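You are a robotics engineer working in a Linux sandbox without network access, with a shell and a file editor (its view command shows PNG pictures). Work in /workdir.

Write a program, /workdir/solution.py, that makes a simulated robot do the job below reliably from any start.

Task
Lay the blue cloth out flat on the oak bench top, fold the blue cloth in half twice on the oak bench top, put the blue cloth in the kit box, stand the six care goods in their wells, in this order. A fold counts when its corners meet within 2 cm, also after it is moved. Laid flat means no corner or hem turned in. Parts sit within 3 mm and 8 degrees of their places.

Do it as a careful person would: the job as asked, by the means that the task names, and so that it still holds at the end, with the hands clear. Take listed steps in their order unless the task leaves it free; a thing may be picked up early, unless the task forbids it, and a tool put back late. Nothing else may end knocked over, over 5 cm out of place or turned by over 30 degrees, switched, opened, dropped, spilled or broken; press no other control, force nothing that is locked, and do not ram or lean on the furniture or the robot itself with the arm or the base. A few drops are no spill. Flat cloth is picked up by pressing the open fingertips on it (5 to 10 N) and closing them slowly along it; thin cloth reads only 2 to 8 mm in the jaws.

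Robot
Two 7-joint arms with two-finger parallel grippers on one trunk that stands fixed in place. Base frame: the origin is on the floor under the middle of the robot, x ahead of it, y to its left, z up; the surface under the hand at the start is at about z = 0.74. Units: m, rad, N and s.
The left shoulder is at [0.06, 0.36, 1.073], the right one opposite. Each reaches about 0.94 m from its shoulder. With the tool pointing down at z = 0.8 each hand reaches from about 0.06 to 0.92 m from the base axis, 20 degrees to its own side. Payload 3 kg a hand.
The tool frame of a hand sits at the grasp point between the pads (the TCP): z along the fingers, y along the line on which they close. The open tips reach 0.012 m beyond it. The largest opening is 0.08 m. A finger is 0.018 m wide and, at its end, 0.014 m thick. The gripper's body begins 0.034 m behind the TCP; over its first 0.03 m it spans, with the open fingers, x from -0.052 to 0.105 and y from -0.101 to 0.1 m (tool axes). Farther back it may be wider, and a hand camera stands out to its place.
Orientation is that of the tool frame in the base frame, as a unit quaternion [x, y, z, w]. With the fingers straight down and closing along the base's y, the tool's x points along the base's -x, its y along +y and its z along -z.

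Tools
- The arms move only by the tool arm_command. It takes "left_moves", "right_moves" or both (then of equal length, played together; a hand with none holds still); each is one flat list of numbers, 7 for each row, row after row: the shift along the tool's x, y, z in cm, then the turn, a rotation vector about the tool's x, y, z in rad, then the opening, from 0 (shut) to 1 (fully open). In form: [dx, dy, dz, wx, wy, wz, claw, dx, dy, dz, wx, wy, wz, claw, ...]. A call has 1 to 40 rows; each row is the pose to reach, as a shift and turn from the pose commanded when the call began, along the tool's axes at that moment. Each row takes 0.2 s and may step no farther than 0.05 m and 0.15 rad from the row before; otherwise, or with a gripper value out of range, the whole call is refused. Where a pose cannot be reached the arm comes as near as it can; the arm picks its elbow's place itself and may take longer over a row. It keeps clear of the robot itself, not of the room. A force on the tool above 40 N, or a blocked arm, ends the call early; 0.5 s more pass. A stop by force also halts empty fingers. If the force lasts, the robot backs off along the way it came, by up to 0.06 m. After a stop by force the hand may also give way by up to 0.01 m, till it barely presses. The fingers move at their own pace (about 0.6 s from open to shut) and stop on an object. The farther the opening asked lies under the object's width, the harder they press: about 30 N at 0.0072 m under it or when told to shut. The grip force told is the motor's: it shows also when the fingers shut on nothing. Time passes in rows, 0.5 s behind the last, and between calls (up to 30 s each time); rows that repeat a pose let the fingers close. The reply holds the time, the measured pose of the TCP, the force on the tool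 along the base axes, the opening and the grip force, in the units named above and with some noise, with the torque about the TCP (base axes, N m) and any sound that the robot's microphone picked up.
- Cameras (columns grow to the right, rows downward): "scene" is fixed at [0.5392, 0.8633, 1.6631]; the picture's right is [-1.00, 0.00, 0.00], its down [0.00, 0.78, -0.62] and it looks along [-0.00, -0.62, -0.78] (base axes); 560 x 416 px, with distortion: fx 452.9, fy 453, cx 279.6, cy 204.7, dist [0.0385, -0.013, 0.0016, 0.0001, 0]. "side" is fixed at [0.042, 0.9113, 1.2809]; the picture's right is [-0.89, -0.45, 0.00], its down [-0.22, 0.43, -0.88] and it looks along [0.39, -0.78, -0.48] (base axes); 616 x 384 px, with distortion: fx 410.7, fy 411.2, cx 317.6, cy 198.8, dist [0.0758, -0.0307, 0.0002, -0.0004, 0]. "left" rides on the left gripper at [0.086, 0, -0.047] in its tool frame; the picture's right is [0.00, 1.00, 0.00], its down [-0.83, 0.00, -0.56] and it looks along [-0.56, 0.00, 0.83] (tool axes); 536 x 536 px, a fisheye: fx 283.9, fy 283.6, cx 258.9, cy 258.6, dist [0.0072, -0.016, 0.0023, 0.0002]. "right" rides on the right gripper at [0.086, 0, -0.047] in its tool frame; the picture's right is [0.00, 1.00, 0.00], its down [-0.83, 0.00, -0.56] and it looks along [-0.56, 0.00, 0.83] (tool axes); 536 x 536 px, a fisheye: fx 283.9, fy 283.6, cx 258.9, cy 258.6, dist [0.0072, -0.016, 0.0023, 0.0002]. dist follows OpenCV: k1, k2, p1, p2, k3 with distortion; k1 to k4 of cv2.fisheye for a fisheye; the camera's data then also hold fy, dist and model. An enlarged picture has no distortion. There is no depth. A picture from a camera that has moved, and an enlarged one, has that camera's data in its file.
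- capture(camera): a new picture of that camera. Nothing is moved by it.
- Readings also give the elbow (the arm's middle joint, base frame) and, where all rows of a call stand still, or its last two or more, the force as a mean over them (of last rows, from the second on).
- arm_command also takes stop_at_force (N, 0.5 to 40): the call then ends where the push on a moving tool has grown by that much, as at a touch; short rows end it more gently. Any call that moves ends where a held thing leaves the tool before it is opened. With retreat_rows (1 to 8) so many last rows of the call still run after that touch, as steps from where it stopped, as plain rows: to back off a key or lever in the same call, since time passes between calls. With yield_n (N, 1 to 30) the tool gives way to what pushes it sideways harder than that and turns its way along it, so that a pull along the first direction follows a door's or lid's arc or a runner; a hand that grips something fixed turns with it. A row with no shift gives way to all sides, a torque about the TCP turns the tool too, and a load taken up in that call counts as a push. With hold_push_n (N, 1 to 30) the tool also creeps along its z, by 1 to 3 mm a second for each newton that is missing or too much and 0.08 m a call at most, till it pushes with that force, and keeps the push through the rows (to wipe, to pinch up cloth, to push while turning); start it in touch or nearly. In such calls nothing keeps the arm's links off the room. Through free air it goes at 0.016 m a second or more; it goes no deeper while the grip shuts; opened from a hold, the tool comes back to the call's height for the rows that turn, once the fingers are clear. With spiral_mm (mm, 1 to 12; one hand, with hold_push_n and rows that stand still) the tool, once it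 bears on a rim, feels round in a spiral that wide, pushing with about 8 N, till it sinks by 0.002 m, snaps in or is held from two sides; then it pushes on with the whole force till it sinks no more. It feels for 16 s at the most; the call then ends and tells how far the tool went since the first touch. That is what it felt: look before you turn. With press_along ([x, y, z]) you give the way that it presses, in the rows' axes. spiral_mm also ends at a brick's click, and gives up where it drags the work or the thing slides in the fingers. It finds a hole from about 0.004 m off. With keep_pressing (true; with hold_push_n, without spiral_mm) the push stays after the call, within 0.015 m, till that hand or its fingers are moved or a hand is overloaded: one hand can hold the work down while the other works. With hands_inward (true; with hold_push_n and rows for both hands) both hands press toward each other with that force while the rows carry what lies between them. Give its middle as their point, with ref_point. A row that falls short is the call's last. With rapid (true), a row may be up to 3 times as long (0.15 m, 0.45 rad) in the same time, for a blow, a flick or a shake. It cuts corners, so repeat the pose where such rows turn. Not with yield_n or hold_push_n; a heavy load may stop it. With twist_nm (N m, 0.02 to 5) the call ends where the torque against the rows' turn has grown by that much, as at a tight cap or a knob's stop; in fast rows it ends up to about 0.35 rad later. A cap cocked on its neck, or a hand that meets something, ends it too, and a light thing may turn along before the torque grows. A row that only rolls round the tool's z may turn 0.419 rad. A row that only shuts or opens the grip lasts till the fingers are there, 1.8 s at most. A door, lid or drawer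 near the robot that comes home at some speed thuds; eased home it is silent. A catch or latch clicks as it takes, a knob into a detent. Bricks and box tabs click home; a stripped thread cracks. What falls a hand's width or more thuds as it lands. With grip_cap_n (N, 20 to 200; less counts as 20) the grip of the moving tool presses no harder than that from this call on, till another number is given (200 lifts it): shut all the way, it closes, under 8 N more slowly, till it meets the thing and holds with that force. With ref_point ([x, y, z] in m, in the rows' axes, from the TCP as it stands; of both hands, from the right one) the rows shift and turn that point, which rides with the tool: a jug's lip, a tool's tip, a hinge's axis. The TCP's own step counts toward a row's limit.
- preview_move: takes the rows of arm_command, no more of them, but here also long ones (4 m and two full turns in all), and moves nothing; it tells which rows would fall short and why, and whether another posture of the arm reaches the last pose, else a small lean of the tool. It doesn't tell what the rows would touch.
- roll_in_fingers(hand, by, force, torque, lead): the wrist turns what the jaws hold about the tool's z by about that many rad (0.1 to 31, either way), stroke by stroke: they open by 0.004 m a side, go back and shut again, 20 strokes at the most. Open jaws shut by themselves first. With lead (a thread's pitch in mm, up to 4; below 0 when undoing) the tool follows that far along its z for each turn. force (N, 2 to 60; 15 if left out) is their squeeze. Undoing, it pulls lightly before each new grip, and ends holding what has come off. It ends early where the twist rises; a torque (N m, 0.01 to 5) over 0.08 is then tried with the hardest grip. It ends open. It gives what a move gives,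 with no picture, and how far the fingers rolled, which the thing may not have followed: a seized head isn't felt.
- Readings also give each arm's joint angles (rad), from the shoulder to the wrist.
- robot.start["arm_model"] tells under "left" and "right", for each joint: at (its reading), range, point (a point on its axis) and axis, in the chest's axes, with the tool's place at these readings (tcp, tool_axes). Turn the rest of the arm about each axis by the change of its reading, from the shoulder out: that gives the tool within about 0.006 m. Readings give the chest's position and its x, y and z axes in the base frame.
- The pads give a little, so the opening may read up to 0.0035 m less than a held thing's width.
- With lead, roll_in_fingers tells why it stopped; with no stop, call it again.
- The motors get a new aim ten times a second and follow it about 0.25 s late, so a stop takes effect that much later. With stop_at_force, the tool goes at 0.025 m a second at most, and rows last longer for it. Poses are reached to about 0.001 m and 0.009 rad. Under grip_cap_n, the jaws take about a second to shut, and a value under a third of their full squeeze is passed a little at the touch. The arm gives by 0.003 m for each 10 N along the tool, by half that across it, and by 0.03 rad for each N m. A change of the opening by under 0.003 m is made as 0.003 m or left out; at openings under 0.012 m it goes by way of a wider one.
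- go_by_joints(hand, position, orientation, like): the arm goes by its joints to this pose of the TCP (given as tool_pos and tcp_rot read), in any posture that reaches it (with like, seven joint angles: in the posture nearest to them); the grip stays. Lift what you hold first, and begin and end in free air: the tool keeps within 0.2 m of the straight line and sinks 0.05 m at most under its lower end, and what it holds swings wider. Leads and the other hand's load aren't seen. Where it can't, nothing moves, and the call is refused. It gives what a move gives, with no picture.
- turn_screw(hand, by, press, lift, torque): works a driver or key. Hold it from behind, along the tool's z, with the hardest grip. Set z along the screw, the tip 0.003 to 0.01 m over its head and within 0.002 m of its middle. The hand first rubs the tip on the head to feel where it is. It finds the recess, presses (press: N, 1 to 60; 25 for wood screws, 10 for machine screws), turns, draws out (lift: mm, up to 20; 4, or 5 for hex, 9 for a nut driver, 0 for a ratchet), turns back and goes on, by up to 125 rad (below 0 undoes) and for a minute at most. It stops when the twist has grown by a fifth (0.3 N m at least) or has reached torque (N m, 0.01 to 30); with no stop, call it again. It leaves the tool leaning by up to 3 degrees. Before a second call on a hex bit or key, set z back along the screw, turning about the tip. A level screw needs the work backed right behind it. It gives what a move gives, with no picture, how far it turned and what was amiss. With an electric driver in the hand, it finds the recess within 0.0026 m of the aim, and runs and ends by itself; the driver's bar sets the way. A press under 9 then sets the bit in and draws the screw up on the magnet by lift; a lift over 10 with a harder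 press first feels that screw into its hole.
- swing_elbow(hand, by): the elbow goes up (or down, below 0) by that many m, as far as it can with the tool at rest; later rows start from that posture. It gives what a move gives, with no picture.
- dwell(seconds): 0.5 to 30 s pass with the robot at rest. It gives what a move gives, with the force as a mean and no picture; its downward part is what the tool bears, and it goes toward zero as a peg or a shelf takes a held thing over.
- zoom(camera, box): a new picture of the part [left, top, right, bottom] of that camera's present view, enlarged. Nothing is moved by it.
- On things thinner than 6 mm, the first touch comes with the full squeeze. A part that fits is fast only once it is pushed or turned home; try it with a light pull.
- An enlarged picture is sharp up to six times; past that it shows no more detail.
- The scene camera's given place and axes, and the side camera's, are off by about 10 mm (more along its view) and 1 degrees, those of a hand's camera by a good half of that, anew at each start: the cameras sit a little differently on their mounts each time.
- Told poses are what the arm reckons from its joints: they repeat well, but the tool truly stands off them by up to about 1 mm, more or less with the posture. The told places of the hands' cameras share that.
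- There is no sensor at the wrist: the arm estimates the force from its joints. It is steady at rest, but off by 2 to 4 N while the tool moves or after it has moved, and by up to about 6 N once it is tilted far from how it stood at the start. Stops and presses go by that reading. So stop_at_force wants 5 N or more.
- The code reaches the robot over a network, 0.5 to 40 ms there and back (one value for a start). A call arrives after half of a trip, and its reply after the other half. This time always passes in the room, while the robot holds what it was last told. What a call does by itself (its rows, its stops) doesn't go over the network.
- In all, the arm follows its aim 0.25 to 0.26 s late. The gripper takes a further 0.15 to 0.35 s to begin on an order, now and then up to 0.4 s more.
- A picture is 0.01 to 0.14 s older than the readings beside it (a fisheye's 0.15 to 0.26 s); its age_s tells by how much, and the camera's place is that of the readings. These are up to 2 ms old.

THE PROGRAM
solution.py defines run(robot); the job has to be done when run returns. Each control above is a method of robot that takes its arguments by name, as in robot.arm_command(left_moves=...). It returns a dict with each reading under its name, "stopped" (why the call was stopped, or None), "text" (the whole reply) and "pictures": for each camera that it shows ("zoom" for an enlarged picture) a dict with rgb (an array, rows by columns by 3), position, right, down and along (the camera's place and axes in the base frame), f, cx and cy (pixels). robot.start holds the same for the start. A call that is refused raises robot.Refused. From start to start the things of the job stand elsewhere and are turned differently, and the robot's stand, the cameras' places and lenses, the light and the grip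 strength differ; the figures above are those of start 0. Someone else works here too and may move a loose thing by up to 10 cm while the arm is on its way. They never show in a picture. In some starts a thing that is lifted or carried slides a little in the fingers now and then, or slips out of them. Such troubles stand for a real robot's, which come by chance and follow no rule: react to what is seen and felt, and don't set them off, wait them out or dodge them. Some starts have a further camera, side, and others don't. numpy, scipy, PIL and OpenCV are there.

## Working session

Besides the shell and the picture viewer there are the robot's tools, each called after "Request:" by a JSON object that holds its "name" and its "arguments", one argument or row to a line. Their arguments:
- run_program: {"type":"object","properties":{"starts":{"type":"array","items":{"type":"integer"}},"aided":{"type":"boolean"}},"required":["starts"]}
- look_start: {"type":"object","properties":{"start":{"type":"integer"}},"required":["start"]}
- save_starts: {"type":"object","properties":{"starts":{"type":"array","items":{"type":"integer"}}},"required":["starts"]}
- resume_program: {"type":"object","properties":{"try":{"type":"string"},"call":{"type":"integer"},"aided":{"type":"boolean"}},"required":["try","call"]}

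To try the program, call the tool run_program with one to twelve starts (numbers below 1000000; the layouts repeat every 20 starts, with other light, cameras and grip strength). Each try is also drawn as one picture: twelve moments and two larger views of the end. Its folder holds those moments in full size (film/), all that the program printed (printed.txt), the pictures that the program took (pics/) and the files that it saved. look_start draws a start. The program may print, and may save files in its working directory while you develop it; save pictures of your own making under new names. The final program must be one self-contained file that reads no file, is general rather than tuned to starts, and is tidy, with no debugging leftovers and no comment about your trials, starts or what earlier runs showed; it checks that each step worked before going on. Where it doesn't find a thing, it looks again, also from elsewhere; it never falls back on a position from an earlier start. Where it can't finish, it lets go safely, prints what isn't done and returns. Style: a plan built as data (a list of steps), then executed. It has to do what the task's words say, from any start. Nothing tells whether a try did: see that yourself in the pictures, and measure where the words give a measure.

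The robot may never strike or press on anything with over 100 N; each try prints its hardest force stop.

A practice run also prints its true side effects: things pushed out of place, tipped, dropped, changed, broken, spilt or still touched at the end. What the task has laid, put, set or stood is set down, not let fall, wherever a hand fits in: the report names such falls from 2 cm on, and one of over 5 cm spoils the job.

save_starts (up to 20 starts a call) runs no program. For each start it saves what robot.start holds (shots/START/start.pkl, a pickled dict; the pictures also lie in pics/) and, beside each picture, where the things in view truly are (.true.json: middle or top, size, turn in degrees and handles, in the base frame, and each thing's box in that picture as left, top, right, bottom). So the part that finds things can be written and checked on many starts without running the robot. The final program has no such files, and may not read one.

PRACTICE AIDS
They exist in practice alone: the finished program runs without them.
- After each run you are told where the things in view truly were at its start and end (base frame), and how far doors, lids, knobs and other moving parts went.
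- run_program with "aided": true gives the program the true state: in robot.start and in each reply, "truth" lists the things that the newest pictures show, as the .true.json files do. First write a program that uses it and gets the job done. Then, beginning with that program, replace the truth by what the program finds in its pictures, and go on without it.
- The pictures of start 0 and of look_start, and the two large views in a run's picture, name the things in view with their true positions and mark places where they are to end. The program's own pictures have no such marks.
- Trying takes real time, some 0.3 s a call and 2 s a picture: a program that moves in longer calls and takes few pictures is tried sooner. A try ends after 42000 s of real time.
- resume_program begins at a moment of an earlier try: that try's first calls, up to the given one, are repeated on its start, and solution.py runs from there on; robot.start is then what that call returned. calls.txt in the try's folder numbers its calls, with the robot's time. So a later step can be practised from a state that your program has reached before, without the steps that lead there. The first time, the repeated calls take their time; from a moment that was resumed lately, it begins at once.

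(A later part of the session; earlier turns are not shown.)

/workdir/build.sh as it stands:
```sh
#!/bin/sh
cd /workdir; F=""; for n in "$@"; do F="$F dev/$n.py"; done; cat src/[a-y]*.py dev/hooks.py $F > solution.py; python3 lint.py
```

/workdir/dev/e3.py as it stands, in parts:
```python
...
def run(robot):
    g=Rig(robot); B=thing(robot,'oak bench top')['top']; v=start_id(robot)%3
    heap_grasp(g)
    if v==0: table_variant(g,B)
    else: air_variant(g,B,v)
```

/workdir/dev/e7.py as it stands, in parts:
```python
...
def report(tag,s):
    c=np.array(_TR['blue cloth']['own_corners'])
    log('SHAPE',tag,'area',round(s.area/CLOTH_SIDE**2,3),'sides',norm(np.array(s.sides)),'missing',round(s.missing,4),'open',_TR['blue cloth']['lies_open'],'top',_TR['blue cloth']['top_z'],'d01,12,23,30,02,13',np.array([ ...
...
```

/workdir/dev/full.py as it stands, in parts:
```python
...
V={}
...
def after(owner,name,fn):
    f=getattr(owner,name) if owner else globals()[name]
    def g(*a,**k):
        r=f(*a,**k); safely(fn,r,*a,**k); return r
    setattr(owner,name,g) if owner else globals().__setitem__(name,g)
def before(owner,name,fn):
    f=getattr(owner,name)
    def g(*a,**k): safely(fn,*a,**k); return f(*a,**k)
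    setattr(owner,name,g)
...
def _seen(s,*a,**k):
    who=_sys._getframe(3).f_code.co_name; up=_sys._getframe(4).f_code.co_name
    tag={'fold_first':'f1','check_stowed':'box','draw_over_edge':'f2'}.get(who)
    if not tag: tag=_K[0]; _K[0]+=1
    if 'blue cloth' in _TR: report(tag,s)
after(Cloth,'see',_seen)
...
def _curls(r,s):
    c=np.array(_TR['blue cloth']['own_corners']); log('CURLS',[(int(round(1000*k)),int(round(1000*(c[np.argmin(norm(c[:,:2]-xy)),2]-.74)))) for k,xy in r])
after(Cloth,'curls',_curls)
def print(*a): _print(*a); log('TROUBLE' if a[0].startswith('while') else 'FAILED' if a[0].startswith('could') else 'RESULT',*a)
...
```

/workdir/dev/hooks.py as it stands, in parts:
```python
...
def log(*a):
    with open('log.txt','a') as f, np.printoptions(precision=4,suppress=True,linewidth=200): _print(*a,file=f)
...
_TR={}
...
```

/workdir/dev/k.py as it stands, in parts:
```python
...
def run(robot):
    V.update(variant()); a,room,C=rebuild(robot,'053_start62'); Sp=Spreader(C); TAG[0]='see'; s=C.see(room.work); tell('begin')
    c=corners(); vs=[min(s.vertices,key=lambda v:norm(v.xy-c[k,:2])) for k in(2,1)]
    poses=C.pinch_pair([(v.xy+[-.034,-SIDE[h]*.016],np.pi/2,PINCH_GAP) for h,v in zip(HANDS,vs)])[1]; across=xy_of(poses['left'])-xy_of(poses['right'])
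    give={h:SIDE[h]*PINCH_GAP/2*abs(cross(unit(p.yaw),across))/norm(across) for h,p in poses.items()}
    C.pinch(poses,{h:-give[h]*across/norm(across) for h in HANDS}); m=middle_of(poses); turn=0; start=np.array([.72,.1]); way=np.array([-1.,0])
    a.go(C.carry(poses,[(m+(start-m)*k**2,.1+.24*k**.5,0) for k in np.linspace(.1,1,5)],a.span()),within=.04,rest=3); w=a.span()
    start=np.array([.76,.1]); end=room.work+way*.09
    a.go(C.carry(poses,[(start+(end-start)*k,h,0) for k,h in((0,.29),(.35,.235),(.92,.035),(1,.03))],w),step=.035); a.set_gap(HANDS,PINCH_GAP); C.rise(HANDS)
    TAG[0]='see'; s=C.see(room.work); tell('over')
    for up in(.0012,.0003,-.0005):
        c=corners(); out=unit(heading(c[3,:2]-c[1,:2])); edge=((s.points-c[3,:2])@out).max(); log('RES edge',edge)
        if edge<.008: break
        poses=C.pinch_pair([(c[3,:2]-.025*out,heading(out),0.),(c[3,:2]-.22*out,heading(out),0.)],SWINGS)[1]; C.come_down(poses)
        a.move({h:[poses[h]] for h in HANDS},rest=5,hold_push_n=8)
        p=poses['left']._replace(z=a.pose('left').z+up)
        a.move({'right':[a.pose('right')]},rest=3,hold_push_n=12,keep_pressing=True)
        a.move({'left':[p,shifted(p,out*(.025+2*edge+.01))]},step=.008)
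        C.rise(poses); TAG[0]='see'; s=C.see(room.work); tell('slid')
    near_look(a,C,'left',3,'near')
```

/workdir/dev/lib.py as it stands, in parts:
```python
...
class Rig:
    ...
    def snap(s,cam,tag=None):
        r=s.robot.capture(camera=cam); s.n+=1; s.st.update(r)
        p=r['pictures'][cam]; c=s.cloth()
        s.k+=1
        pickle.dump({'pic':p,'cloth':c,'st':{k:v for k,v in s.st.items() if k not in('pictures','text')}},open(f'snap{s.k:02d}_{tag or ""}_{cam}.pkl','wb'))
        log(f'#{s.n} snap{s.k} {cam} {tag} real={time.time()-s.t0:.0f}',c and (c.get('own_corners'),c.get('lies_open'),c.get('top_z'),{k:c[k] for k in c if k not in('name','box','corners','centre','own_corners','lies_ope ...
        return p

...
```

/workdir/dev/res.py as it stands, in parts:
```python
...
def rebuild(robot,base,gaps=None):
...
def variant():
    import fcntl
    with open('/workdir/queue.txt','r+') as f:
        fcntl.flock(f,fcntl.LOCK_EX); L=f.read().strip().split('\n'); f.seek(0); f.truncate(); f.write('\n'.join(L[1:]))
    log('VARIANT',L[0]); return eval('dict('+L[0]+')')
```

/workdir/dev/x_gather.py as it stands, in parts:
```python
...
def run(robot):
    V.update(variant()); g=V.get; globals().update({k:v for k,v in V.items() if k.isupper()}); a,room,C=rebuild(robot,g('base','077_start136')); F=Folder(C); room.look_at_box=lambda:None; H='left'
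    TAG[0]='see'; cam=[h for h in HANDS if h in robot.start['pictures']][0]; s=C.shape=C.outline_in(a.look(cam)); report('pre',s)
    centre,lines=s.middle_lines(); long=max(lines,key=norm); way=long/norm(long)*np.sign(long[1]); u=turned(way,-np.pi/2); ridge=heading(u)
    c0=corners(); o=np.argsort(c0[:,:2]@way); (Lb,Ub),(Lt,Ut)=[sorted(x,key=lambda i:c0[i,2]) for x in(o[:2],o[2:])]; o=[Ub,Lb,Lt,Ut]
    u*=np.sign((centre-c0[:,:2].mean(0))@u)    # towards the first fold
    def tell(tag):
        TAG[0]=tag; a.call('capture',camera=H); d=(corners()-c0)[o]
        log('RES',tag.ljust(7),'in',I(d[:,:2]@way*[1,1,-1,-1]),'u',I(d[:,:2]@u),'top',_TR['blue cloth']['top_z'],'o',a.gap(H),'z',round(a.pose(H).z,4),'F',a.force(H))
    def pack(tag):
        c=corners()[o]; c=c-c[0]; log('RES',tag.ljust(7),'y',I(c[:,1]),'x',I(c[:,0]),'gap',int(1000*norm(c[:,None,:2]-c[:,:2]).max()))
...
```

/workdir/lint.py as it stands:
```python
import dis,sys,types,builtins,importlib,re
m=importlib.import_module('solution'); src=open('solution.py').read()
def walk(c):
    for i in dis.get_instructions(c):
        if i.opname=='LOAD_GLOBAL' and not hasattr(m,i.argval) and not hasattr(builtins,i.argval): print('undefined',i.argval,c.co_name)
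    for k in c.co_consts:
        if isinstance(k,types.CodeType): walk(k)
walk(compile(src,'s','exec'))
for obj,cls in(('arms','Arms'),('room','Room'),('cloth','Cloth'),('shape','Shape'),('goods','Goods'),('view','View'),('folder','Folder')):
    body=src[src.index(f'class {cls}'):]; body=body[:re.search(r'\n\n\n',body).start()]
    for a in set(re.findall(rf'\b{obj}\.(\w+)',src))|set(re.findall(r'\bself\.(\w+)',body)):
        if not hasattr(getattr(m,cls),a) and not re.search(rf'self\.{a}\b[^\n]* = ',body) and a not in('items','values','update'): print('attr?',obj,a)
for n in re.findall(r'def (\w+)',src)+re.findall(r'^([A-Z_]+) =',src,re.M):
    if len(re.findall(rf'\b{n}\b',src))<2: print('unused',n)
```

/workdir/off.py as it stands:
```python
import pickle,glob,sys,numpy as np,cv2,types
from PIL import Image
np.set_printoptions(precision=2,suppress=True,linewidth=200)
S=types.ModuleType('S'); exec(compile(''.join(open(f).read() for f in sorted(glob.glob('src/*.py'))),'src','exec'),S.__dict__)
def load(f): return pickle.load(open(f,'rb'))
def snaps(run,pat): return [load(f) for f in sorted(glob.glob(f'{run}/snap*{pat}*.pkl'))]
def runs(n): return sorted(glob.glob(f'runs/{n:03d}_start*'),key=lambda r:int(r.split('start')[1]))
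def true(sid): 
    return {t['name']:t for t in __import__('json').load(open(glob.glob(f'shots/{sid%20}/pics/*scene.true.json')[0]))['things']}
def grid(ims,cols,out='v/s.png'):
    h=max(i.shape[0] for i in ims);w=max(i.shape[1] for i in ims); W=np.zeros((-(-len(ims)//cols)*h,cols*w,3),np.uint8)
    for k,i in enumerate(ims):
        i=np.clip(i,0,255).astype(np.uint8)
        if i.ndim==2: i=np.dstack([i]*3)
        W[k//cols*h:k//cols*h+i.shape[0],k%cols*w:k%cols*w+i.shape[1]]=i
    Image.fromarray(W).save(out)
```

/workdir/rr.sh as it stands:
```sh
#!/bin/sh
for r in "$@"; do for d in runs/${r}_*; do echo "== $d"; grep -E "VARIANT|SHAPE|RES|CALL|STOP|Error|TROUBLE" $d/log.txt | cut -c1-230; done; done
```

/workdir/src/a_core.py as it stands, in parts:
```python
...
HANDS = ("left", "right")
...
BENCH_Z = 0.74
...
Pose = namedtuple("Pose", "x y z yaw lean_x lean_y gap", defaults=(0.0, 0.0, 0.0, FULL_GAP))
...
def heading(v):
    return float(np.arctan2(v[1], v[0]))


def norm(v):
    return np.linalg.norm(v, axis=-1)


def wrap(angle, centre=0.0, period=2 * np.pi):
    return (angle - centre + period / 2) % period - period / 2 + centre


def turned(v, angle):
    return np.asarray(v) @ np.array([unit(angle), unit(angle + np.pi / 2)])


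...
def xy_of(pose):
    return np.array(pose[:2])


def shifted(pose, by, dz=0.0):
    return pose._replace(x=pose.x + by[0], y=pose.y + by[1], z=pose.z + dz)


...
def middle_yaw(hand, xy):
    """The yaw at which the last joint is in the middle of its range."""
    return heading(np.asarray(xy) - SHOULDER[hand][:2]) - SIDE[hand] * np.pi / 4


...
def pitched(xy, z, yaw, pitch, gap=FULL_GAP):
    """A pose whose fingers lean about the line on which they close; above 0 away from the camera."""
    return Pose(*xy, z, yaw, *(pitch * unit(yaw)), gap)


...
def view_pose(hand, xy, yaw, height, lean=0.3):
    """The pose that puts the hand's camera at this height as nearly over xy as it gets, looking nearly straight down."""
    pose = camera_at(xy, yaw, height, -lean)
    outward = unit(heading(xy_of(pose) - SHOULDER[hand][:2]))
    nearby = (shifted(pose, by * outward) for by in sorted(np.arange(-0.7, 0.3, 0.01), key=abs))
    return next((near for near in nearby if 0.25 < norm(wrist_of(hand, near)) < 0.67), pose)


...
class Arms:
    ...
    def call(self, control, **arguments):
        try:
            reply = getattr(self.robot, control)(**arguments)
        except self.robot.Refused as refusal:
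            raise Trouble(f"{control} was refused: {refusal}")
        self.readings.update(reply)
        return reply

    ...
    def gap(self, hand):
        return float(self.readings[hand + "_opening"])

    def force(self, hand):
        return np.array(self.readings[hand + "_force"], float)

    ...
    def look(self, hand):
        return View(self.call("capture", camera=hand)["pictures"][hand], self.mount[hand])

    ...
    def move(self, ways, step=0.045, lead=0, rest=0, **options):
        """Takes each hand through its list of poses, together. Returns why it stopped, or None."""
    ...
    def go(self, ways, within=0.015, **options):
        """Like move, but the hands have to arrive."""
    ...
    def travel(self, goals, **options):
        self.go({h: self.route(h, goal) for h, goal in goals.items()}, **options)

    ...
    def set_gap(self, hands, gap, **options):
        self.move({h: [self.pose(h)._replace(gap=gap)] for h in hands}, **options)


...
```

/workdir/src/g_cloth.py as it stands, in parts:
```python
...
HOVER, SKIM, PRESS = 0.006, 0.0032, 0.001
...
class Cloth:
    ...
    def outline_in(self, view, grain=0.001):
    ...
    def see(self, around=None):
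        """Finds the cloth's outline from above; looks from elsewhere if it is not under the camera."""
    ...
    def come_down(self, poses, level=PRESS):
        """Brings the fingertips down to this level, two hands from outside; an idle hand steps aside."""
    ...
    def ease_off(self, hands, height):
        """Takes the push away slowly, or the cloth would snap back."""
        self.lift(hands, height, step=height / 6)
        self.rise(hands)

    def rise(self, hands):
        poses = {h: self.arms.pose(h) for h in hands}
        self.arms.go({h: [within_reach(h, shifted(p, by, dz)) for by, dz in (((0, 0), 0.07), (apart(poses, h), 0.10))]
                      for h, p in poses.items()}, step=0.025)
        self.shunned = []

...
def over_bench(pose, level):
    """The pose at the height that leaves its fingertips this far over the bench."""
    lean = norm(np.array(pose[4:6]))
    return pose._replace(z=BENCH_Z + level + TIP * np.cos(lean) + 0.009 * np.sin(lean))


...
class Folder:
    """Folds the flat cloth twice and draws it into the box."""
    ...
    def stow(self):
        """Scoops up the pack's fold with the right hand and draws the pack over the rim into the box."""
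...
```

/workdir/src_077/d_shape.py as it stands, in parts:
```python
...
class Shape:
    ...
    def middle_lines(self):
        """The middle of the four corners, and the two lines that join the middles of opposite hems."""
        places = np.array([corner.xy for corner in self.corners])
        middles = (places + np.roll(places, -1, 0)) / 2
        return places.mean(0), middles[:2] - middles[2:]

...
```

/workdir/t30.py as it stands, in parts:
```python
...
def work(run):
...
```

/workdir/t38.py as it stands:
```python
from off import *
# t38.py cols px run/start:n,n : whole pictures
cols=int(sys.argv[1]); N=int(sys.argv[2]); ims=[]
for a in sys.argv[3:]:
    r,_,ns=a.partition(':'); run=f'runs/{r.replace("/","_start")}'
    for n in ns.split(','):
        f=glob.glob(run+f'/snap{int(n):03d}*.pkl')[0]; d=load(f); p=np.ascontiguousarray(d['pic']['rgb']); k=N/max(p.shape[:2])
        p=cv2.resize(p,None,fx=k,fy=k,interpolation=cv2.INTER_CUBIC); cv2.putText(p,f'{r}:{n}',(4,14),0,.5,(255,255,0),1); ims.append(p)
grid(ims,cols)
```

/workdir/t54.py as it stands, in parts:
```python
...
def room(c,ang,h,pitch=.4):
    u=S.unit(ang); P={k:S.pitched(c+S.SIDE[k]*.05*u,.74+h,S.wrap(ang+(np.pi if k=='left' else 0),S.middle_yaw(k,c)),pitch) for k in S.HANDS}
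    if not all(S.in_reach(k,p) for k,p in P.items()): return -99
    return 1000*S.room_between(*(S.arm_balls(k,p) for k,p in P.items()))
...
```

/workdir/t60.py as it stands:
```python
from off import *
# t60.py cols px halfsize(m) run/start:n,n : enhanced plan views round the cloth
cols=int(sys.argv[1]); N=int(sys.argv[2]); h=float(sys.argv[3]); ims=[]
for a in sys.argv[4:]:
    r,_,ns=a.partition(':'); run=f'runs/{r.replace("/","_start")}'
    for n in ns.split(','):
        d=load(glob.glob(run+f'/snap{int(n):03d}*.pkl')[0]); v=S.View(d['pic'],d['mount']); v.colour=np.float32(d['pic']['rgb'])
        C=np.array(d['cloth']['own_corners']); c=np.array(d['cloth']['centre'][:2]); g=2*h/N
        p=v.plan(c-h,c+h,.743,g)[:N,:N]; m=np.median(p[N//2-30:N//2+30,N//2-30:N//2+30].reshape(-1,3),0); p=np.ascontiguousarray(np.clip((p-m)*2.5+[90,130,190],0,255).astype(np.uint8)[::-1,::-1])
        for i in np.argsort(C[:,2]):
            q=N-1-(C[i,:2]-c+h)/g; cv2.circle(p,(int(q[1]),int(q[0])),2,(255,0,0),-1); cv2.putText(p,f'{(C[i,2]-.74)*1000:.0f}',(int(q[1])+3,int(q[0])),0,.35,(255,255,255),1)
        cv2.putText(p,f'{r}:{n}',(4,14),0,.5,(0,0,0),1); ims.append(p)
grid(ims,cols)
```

```bash
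cd /workdir; cat > t64.py <<'EOF'
from off import *
import re
I=lambda v:np.int32(np.round(np.array(v)*1000)).tolist()
for run in sorted(sum((glob.glob('runs/'+r+'_start*') for r in sys.argv[1:]),[])):
    L=open(run+'/log.txt').read().split('\n'); last=None; ob=None
    for k,l in enumerate(L):
        m=re.search(r'^#(\d+) snap(\d+).*\(\[\[(.*?)\]\], ',l)
        if m: last=np.array(eval('[['+m.group(3)+']]')); sn=m.group(2); call=m.group(1)
        if l.startswith('STEP fold the cloth in half call'): flat=last
        if l.startswith('WAY'): way=np.sign(float(l[5:].split()[0]))
        if l.startswith('SHAPE f1'):
            ob=last; o=np.argsort(ob[:,1]); (Ub,Lb),(Ut,Lt)=[sorted(e,key=lambda i:way*flat[i,0]) for e in(o[:2],o[2:])]; o=[Ub,Lb,Lt,Ut]; s0=sn; c0=call; n=0; op=[]
        if ob is not None and re.match(r'#\d+  n=',l) and n==0: op.append(re.search(r' o=([\d.]+)',l).group(1)[3:].ljust(3,'0'))
        if l.startswith('SHAPE f2') or l.startswith('SHAPE box'):
            c=last[o]-last[o].mean(0); c[:,0]*=-way
            pre=f"{run[-3:]} c{c0} s{s0},{sn} w{way:+.0f} pre b{I([ob[Ub,1]-ob[Lb,1],(ob[Lb,0]-ob[Ub,0])*-way])} t{I([ob[Lt,1]-ob[Ut,1],(ob[Lt,0]-ob[Ut,0])*-way])} o {' '.join(op[2:6])}" if n==0 else f'      {l[6:9]} s{sn}'
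            if n==0 or l.startswith('SHAPE box'): print(pre.ljust(66),'y',I(c[:,1]),'x',I(c[:,0]),'G',int(1000*S.norm(c[:,None,:2]-c[:,:2]).max()))
            n+=1
EOF
python3 t64.py 098
```

```text
140 c759 s89,90 w-1 pre b[-1, -5] t[11, 4] o 125 125 036 026       y [-12, -2, 13, 0] x [25, 10, -9, -26] G 52
141 c200 s36,37 w-1 pre b[-1, -4] t[0, -4] o 116 116 116 033       y [-1, 13, -5, -8] x [7, -2, -2, -3] G 21
141 c527 s67,68 w-1 pre b[0, -8] t[8, -1] o 132 132 026 026        y [-4, 6, 7, -8] x [8, -4, 0, -5] G 15
      box s72                                                      y [1, 4, 5, -9] x [8, 1, 4, -11] G 21
      box s105                                                     y [1, 5, 5, -10] x [7, 1, 3, -11] G 20
142 c182 s36,37 w+1 pre b[2, -4] t[-8, -6] o 351 120 120 023       y [-17, 26, -5, -4] x [12, -14, -1, 3] G 50
142 c283 s47,48 w+1 pre b[3, -6] t[-4, -5] o 122 107 034 034       y [2, 19, -9, -12] x [3, -7, -2, 7] G 34
142 c421 s61,62 w-1 pre b[6, -6] t[-5, 0] o 092 122 124 076        y [6, 21, -11, -18] x [0, -5, -1, 5] G 40
142 c588 s77,78 w+1 pre b[-1, -2] t[5, -5] o 115 107 046 042       y [3, 3, 5, -11] x [-5, -8, 2, 9] G 22
142 c753 s95,96 w+1 pre b[0, -8] t[-1, -5] o 092 124 124 029       y [5, 10, -7, -7] x [-10, -13, 10, 14] G 31
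143 c390 s53,54 w+1 pre b[3, -1] t[0, -2] o 106 106 102 029        y [-5, 19, -8, -6] x [10, -4, -4, -1] G 27
143 c728 s90,91 w-1 pre b[1, -5] t[7, 6] o 125 125 125 042         y [-2, 1, -1, 2] x [2, 1, 9, -10] G 19
144 c165 s33,34 w+1 pre b[4, -5] t[-2, -3] o 111 103 039 029       y [-12, 24, -3, -8] x [22, -11, -2, -9] G 48
144 c294 s49,50 w+1 pre b[0, -4] t[2, -6] o 130 123 029 029        y [-3, 2, 2, -1] x [-34, 3, 12, 21] G 55
      box s53                                                      y [-1, 2, 1, -2] x [-37, 3, 13, 23] G 60
144 c512 s75,76 w-1 pre b[3, 9] t[-1, -37] o 122 115 040 039       y [2, 0, 2, -3] x [-5, -1, -12, 17] G 29
145 c119 s25,26 w+1 pre b[2, -2] t[-4, -2] o 116 116 116 027       y [-6, 22, -8, -7] x [3, -7, 1, 4] G 31
146 c141 s28,29 w+1 pre b[6, -5] t[2, -7] o 131 131 103 094        y [-15, -10, 21, 5] x [16, 11, -21, -6] G 51
146 c258 s40,41 w+1 pre b[-1, -3] t[2, -4] o 101 106 035 030       y [-6, -7, 11, 1] x [17, 15, -23, -11] G 43
146 c400 s57,58 w-1 pre b[-9, 11] t[16, 2] o 113 117 051 048       y [6, 4, 7, -18] x [-3, 2, 0, 1] G 25
      box s61                                                      y [9, 8, 9, -26] x [0, 3, -1, -1] G 35
146 c523 s73,74 w-1 pre b[-5, -3] t[14, -2] o 120 120 120 035      y [-4, -4, 13, -6] x [13, 8, -11, -12] G 29
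147 c341 s52,53 w+1 pre b[6, 3] t[5, -6] o 136 136 031 028         y [7, 6, 6, -19] x [-3, -8, -5, 17] G 35
147 c819 s97,98 w+1 pre b[-3, -9] t[0, -4] o 102 102 102 040       y [-1, -2, 3, -1] x [6, -1, -3, -3] G 9
      box s101                                                     y [4, 2, 6, -13] x [4, -2, -4, 1] G 19
      box s134                                                     y [4, 2, 6, -13] x [5, -3, -4, 2] G 19
149 c117 s26,27 w+1 pre b[-2, -6] t[5, 8] o 103 109 045 043        y [2, 3, 5, -10] x [3, -1, -1, -2] G 15
      box s30                                                      y [6, 5, 5, -15] x [7, 3, 3, -14] G 29
      box s63                                                      y [5, 5, 5, -16] x [7, 3, 3, -14] G 29
150 c201 s36,37 w-1 pre b[-2, -4] t[2, -5] o 084 116 116 029       y [-3, -3, 12, -5] x [-9, -3, -4, 18] G 27
150 c446 s64,65 w+1 pre b[4, -4] t[-2, -6] o 136 130 026 026       y [-12, 3, 5, 4] x [-3, -12, 4, 13] G 25
150 c806 s98,99 w-1 pre b[7, 7] t[-3, -7] o 096 125 116 043        y [-3, -6, 5, 4] x [-6, 5, -3, 3] G 12
151 c176 s32,33 w+1 pre b[13, -17] t[-9, -4] o 124 124 124 038     y [-4, 9, -1, -5] x [-10, -25, 12, 21] G 47
151 c339 s50,51 w+1 pre b[3, -2] t[-3, -3] o 108 108 105 032       y [-6, 7, 8, -10] x [-4, -7, -2, 13] G 26
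151 c483 s65,66 w+1 pre b[5, -4] t[2, -1] o 108 105 035 030        y [5, 18, -3, -19] x [-10, -18, 6, 24] G 55
151 c721 s89,90 w+1 pre b[3, 2] t[0, -2] o 100 111 111 035         y [-2, 1, 2, 0] x [3, 2, -2, -4] G 7
```

```bash
cd /workdir; ls runs/098_start148/film | head -20; python3 - <<'EOF'
import cv2,glob,numpy as np
fs=[sorted(glob.glob(f'runs/098_start{s}/film/*.png'))[0] for s in (148,145,141,140)]
ims=[cv2.resize(cv2.imread(f),(640,480)) for f in fs]
cv2.imwrite('v/s.png',np.vstack([np.hstack(ims[:2]),np.hstack(ims[2:])]))
EOF
```

```text
00_0s.png
01_55s.png
02_104s.png
03_171s.png
04_285s.png
05_442s.png
06_684s.png
07_846s.png
08_1047s.png
09_1288s.png
10_1597s.png
11_1823s.png
```

View /workdir/v/s.png

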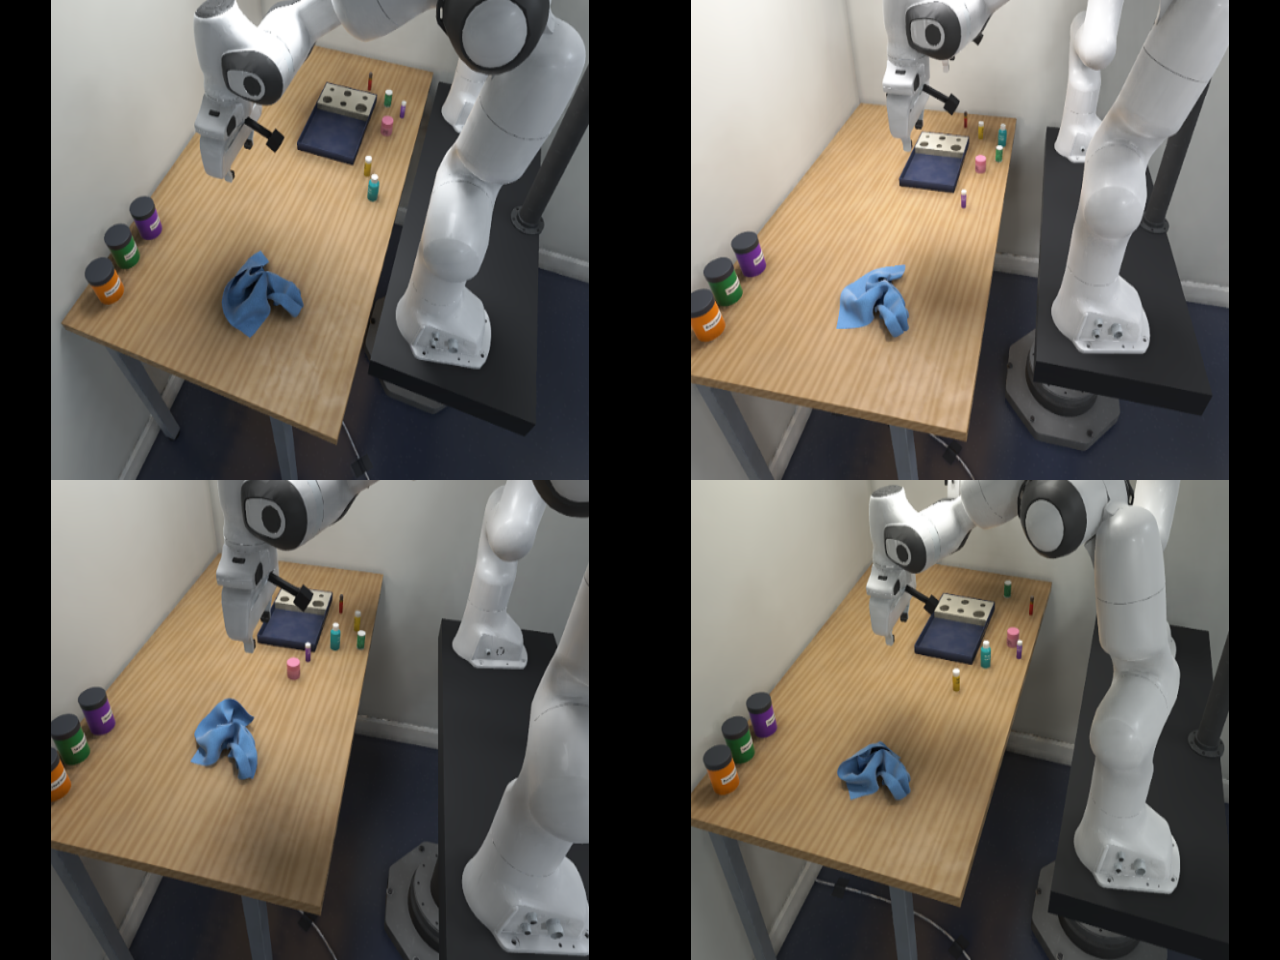

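```bash
cd /workdir; cat > dev/x.py <<'EOF'
def corners(): return np.array(_TR['blue cloth']['own_corners'])
def I(v): return np.int32(np.round(np.array(v)*1000)).tolist()
def run(robot):
    V.update(variant()); g=V.get; globals().update({k:v for k,v in V.items() if k.isupper()}); a,room,C=rebuild(robot,g('base','077_start136')); F=Folder(C); room.look_at_box=lambda:None; H='left'
    TAG[0]='see'; cam=[h for h in HANDS if h in robot.start['pictures']]; cam=cam[0] if len(cam)==1 else g('cam','left'); s=C.shape=C.outline_in(a.look(cam)); report('pre',s)
    edge=_TR['oak bench top']['top'][1]+.6 if 'top' in _TR['oak bench top'] else _TR['oak bench top']['centre'][1]+.6; log('RES edge',edge,room.edges)
    centre,lines=s.middle_lines(); long=max(lines,key=norm); way=long/norm(long)*np.sign(long[1]); u=turned(way,-np.pi/2)
    c0=corners(); o=np.argsort(c0[:,:2]@way); (Lb,Ub),(Lt,Ut)=[sorted(x,key=lambda i:c0[i,2]) for x in(o[:2],o[2:])]; o=[Lb,Ub,Ut,Lt]
    side=np.sign((c0[:,:2].mean(0)-centre)@u)    # towards the open edge
    def tell(tag,ref=None,cam=H):
        TAG[0]=tag; a.call('capture',camera=cam); p=a.pose(H); c=corners()[o]-(ref if ref is not None else [p.x,p.y,.74])
        log('RES',tag.ljust(7),'x',I(c[:,0]),'y',I(c[:,1]),'z',I(c[:,2]),'gap',int(1000*norm(c[:,None]-c).max()),'o',a.gap(H),'F',a.force(H),np.round(p[:6],3))
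    tell('pre',[*centre,.74])
    over=g('over',.028); inset=.045; end=centre+way*norm(long)/2
    pose=over_bench(pitched(end-inset*way,0,wrap(heading(way),middle_yaw(H,end),np.pi),0,.07),HOVER); C.come_down({H:pose})
    p=a.pose(H); goal=p._replace(y=edge+over-inset,yaw=p.yaw+np.pi/2-heading(way))
    a.move({H:[goal]},step=g('dstep',.02),lead=4,rest=2,hold_push_n=g('force',10)); C.ease_off({H:0},.004)
    TAG[0]='see'; a.travel({H:view_pose(H,np.array([goal.x,edge-.1]),0.,.3,.45)},rest=1,within=.06); tell('over',[goal.x,edge,.74])
    c=corners(); x=c[[Ut,Lt],0].mean()-side*g('inx',.035); yb=c[[Lb,Ub],1].mean(); xb=c[[Lb,Ub],0].mean()-side*g('inx',.035); th=g('th',1.15)
    grip=Pose(x,edge+.016,BENCH_Z+g('gz',.002),0.,0.,-th,.08)
    a.go({H:[Pose(x,edge+.08,.9,0.,0.,-.5),shifted(grip,(0,.06),.02),shifted(grip,(0,.05)),grip]},rest=1); tell('ready')
    a.move({H:[grip._replace(gap=k) for k in np.linspace(.07,0,6)]},rest=4); tell('grip')
    ye=yb+g('short',.023); span=grip.y-ye
    path=[Pose(x+(xb-x)*k,grip.y-span*k,BENCH_Z+h,0.,0.,l,0.) for k,h,l in g('path',((.04,.03,-.75),(.25,.075,-.3),(.5,.09,0),(.8,.07,.3),(.97,.04,.42),(1,.022,.42)))]
    a.go({H:path[:3]},step=.025); tell('mid'); a.go({H:path[3:]},step=.02); tell('down')
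    a.set_gap([H],g('open',.03),rest=2); p=a.pose(H); a.go({H:[shifted(p,(0,-.03),.002),shifted(p,(0,-.05),.03)]},step=.015); C.rise({H:0}); TAG[0]='see'; C.see(np.array([xb,yb+.07])); tell('pack',corners()[Lb]*[1,1,0]+[0,0,.74])
EOF
./build.sh res full x >/dev/null; echo "inx=.04" > queue.txt
```

```text
(no output)
```

Request:
{"name": "resume_program", "arguments": {
  "try": "089_start136",
  "call": 82,
  "aided": true
}}

```text
start 136: the program ran to its end; ended at 212 s after 23 calls; force stops 0; side effects: none; picture: runs/099_start136/film.png
truly, at the start (base frame, m): blue cloth middle [0.58, 0.122, 0.759], its own corners [[0.49, 0.161, 0.746], [0.555, 0.113, 0.741], [0.558, 0.06, 0.741], [0.643, 0.226, 0.742]], 28% lying open; oak bench top top [0.64, -0.19, 0.74], turned -90.0 degrees; kit box top [0.55, -0.368, 0.744], turned -90.0 degrees; teal wash bottle middle [0.397, -0.269, 0.775], turned -92.0 degrees; yellow wax stick middle [0.33, -0.369, 0.768], turned 71.0 degrees; pink polish jar middle [0.39, -0.493, 0.761], turned 126.0 degrees; red dusting brush middle [0.488, -0.602, 0.768], turned -29.0 degrees; green silk reel middle [0.382, -0.63, 0.763], turned -2.0 degrees; purple pearl vial middle [0.423, -0.76, 0.765], turned -21.0 degrees; navy kit box middle [0.55, -0.42, 0.753], turned -90.0 degrees
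truly, at the end (base frame, m): blue cloth middle [0.639, 0.181, 0.743], its own corners [[0.575, 0.109, 0.742], [0.571, 0.108, 0.741], [0.58, 0.111, 0.741], [0.572, 0.118, 0.747]], 25% lying open; oak bench top top [0.64, -0.19, 0.74], turned -90.0 degrees; kit box top [0.55, -0.368, 0.744], turned -90.0 degrees; teal wash bottle middle [0.397, -0.269, 0.775], turned -92.0 degrees; yellow wax stick middle [0.33, -0.369, 0.768], turned 71.0 degrees; pink polish jar middle [0.39, -0.493, 0.761], turned 126.0 degrees; red dusting brush middle [0.488, -0.602, 0.768], turned -29.0 degrees; green silk reel middle [0.382, -0.63, 0.763], turned -2.0 degrees; purple pearl vial middle [0.423, -0.76, 0.765], turned -21.0 degrees; navy kit box middle [0.55, -0.42, 0.753], turned -90.0 degrees; purple seed bead jar middle [0.925, 0.13, 0.782], turned -81.0 degrees; green seed bead jar middle [0.935, 0.22, 0.782], turned -90.0 degrees; orange seed bead jar middle [0.92, 0.31, 0.782], turned -99.0 degrees
```

```bash
cd /workdir; ./rr.sh 099
```

```text
== runs/099_start136
VARIANT inx=.04
SHAPE pre area 0.495 frame [144 291] miss 15 | open 0.5 top 0.761 [285  12 283   7 288 280] [[4, 144], [-8, -140], [4, -144], [1, 140]]
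RES edge 0.41 [ 0.2895  0.9893 -0.7909  0.4096]
RES pre     x [-60, -72, -60, -63] y [-142, -139, 146, 141] z [4, 5, 5, 1] gap 288 o 0.0799 F [ 0.4 -1.3 -0.4] [ 0.62   0.002  1.039 -1.568 -0.001  0.454]
RES over    x [-56, -69, -61, -64] y [-260, -257, 28, 22] z [5, 4, -5, -9] gap 288 o 0.0799 F [-0.9 -0.1  0.1] [ 0.693  0.31   0.96  -0.002 -0.446 -0.004]
RES ready   x [-33, -46, -38, -41] y [-278, -275, 10, 4] z [5, 4, -5, -9] gap 288 o 0.0799 F [-2.6  1.5 -1.6] [ 0.614  0.428  0.743  0.005 -0.002 -1.146]
RES grip    x [-34, -47, -36, -39] y [-275, -272, 12, 8] z [4, 4, 11, -1] gap 287 o 0.0058 F [-1.6  1.8  2.4] [ 0.615  0.426  0.744 -0.     0.008 -1.153]
RES mid     x [-33, -46, -37, -39] y [-149, -147, -9, 4] z [4, 5, 100, 95] gap 178 o 0.0022 F [ 0.4 -0.4 -0.6] [ 0.614  0.3    0.828 -0.006  0.002  0.004]
RES down    x [-35, -43, -36, -40] y [-22, -25, -17, -9] z [4, 7, 27, 25] gap 25 o 0.0024 F [-0.4 -0.7  2.2] [ 0.614  0.174  0.762  0.002 -0.002  0.423]
SHAPE 0 area 0.252 frame [145 146] miss 3 | open 0.25 top 0.762 [ 4  9 12 10  5 11] [[0, -3], [-4, -4], [5, -1], [-3, 6]]
RES pack    x [0, -9, -5, -8] y [0, -3, -2, 7] z [1, 1, 2, 7] gap 12 o 0.0797 F [ 1.2 -0.6 -0.2] [ 0.614  0.146  1.04  -1.569  0.001  0.449]
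```

```bash
cd /workdir; ls runs/099_start136/*.pkl | xargs -n1 basename | tr '\n' ' '; python3 t38.py 4 400 099/136:3,4,5,6,7,8; cp v/s.png v/s1.png; python3 t60.py 2 400 0.17 099/136:3,8
```

```text
snap001_see_left.pkl snap002_pre_left.pkl snap003_over_left.pkl snap004_ready_left.pkl snap005_grip_left.pkl snap006_mid_left.pkl snap007_down_left.pkl snap008_see_left.pkl snap009_pack_left.pkl 
```

View /workdir/v/s1.png

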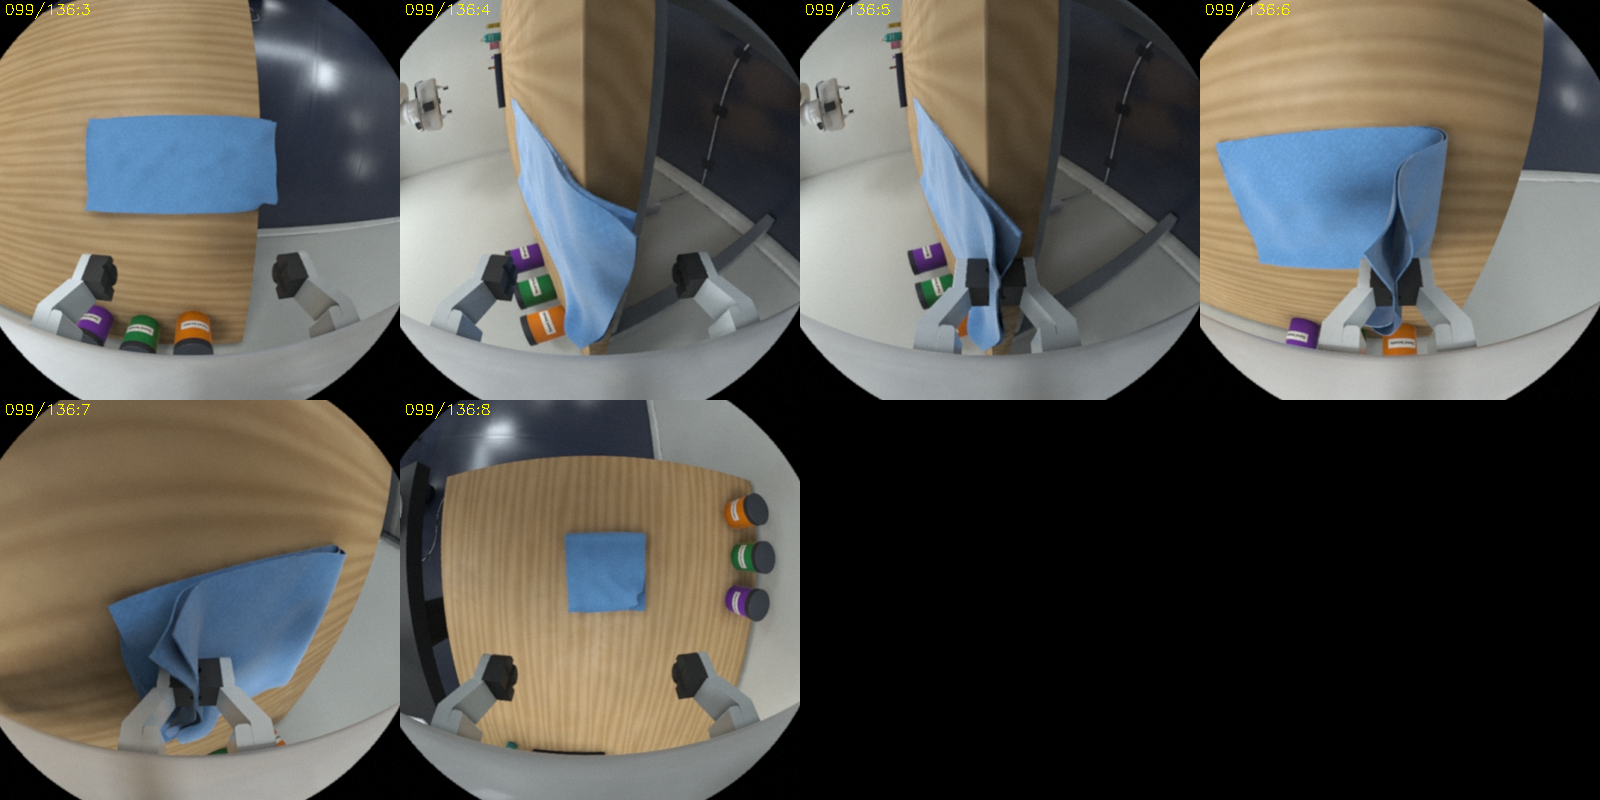

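View /workdir/v/s.png

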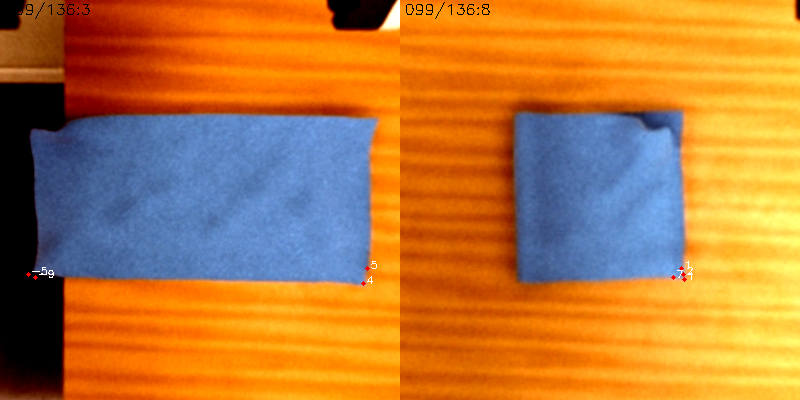

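```bash
cd /workdir; cp dev/x.py dev/x_faces.py; cat > dev/x.py <<'EOF'
def corners(): return np.array(_TR['blue cloth']['own_corners'])
def I(v): return np.int32(np.round(np.array(v)*1000)).tolist()
def run(robot):
    V.update(variant()); g=V.get; globals().update({k:v for k,v in V.items() if k.isupper()}); a,room,C=rebuild(robot,g('base','077_start136')); F=Folder(C); room.look_at_box=lambda:None; H='left'
    TAG[0]='see'; cam=[h for h in HANDS if h in robot.start['pictures']]; cam=cam[0] if len(cam)==1 else g('cam','left'); s=C.shape=C.outline_in(a.look(cam)); report('pre',s)
    o=g('o',[2,1,0,3])
    def tell(tag,cam=H):
        TAG[0]=tag; a.call('capture',camera=cam); p=a.pose(cam); c=corners()[o]; c=c-[*c[0,:2],.74]
        log('RES',tag.ljust(7),'x',I(c[:,0]),'y',I(c[:,1]),'z',I(c[:,2]),'gap',int(1000*norm(c[:,None]-c).max()),'o',a.gap(cam),'F',a.force(cam),np.round(p[:6],3))
    tell('pre')
    if g('turn',1):
        pose=over_bench(pitched(s.centre,0,0.,0,.07),HOVER+.003); C.come_down({H:pose},PRESS+.003)
        p=a.pose(H); goal=p._replace(x=room.bay[0],y=room.work[1],yaw=p.yaw-np.pi+.01)
        a.move({H:[goal]},step=.02,lead=4,rest=2,hold_push_n=g('force',10)); C.ease_off({H:0},.004)
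        TAG[0]='see'; s=C.see(xy_of(goal)); tell('turned')
    after(Cloth,'scoop',lambda *r:tell('scoop','right'))
    before(Arms,'set_gap',lambda s,h,gap,**k:gap==.024 and tell('laid','right'))
    try: F.stow()
    except Trouble as e: log('TROUBLE',e)
    tell('box','right')
EOF
./build.sh res full x >/dev/null; echo "turn=1" > queue.txt; tail -2 runs/099_start136/calls.txt
```

```text
104 211.9 s capture
105 212.2 s capture
```

Request:
{"name": "resume_program", "arguments": {
  "try": "099_start136",
  "call": 105,
  "aided": true
}}

```text
start 136: the program ran to its end; ended at 257 s after 24 calls; force stops 0; side effects: none; picture: runs/100_start136/film.png
truly, at the start (base frame, m): blue cloth middle [0.58, 0.122, 0.759], its own corners [[0.49, 0.161, 0.746], [0.555, 0.113, 0.741], [0.558, 0.06, 0.741], [0.643, 0.226, 0.742]], 28% lying open; oak bench top top [0.64, -0.19, 0.74], turned -90.0 degrees; kit box top [0.55, -0.368, 0.744], turned -90.0 degrees; teal wash bottle middle [0.397, -0.269, 0.775], turned -92.0 degrees; yellow wax stick middle [0.33, -0.369, 0.768], turned 71.0 degrees; pink polish jar middle [0.39, -0.493, 0.761], turned 126.0 degrees; red dusting brush middle [0.488, -0.602, 0.768], turned -29.0 degrees; green silk reel middle [0.382, -0.63, 0.763], turned -2.0 degrees; purple pearl vial middle [0.423, -0.76, 0.765], turned -21.0 degrees; navy kit box middle [0.55, -0.42, 0.753], turned -90.0 degrees
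truly, at the end (base frame, m): blue cloth middle [0.552, -0.365, 0.747], its own corners [[0.612, -0.288, 0.749], [0.619, -0.287, 0.749], [0.611, -0.291, 0.747], [0.621, -0.317, 0.748]], 27% lying open; oak bench top top [0.64, -0.19, 0.74], turned -90.0 degrees; kit box top [0.55, -0.368, 0.744], turned -90.0 degrees; teal wash bottle middle [0.397, -0.269, 0.775], turned -92.0 degrees; yellow wax stick middle [0.33, -0.369, 0.768], turned 71.0 degrees; pink polish jar middle [0.39, -0.493, 0.761], turned 126.0 degrees; red dusting brush middle [0.488, -0.602, 0.768], turned -29.0 degrees; green silk reel middle [0.382, -0.63, 0.763], turned -2.0 degrees; purple pearl vial middle [0.423, -0.76, 0.765], turned -21.0 degrees; navy kit box middle [0.55, -0.42, 0.753], turned -90.0 degrees; orange seed bead jar middle [0.92, 0.31, 0.782], turned -99.0 degrees
```

```bash
cd /workdir; ./rr.sh 100
```

```text
== runs/100_start136
VARIANT turn=1
SHAPE pre area 0.252 frame [145 146] miss 4 | open 0.25 top 0.762 [ 4  9 12 10  5 11] [[0, -3], [-4, -4], [5, -1], [-3, 6]]
RES pre     x [0, -9, -5, -8] y [0, -3, -2, 7] z [1, 1, 2, 7] gap 12 o 0.0797 F [ 1.3 -0.6 -0.2] [ 0.614  0.145  1.04  -1.569  0.003  0.448]
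SHAPE 0 area 0.249 frame [144 145] miss 4 | open 0.26 top 0.762 [ 4  9 14 11  5 13] [[0, 2], [4, 4], [-5, 2], [3, -8]]
RES turned  x [0, 9, 5, 8] y [0, 2, 0, -10] z [1, 1, 2, 7] gap 14 o 0.0797 F [ 0.6  0.2 -2.4] [ 0.582  0.52   0.96  -1.572 -0.006  0.   ]
RES scoop   x [0, 8, 4, 11] y [0, 3, 1, -23] z [1, 2, 3, 5] gap 26 o 0.0019 F [-1.5 -1.3 -0.9] [ 0.555  0.034  0.781  0.052 -0.001  0.116]
RES laid    x [0, 8, 1, 9] y [0, 4, 3, -28] z [7, 9, 10, 8] gap 32 o 0.0019 F [-1.4 -1.2  0.9] [ 0.551 -0.431  0.762 -0.     0.     0.   ]
SHAPE box area 0.277 frame [149 160] miss 15 | open 0.27 top 0.762 [ 7  9 27 30  3 30] [[-4, 8], [3, 9], [-5, 5], [5, -21]]
TROUBLE the cloth has not stayed folded
RES box     x [0, 8, 1, 10] y [0, 4, 3, -26] z [7, 9, 9, 8] gap 30 o 0.0797 F [-1.6 -0.8  0.1] [ 0.554 -0.293  1.041  1.569 -0.007 -0.446]
```

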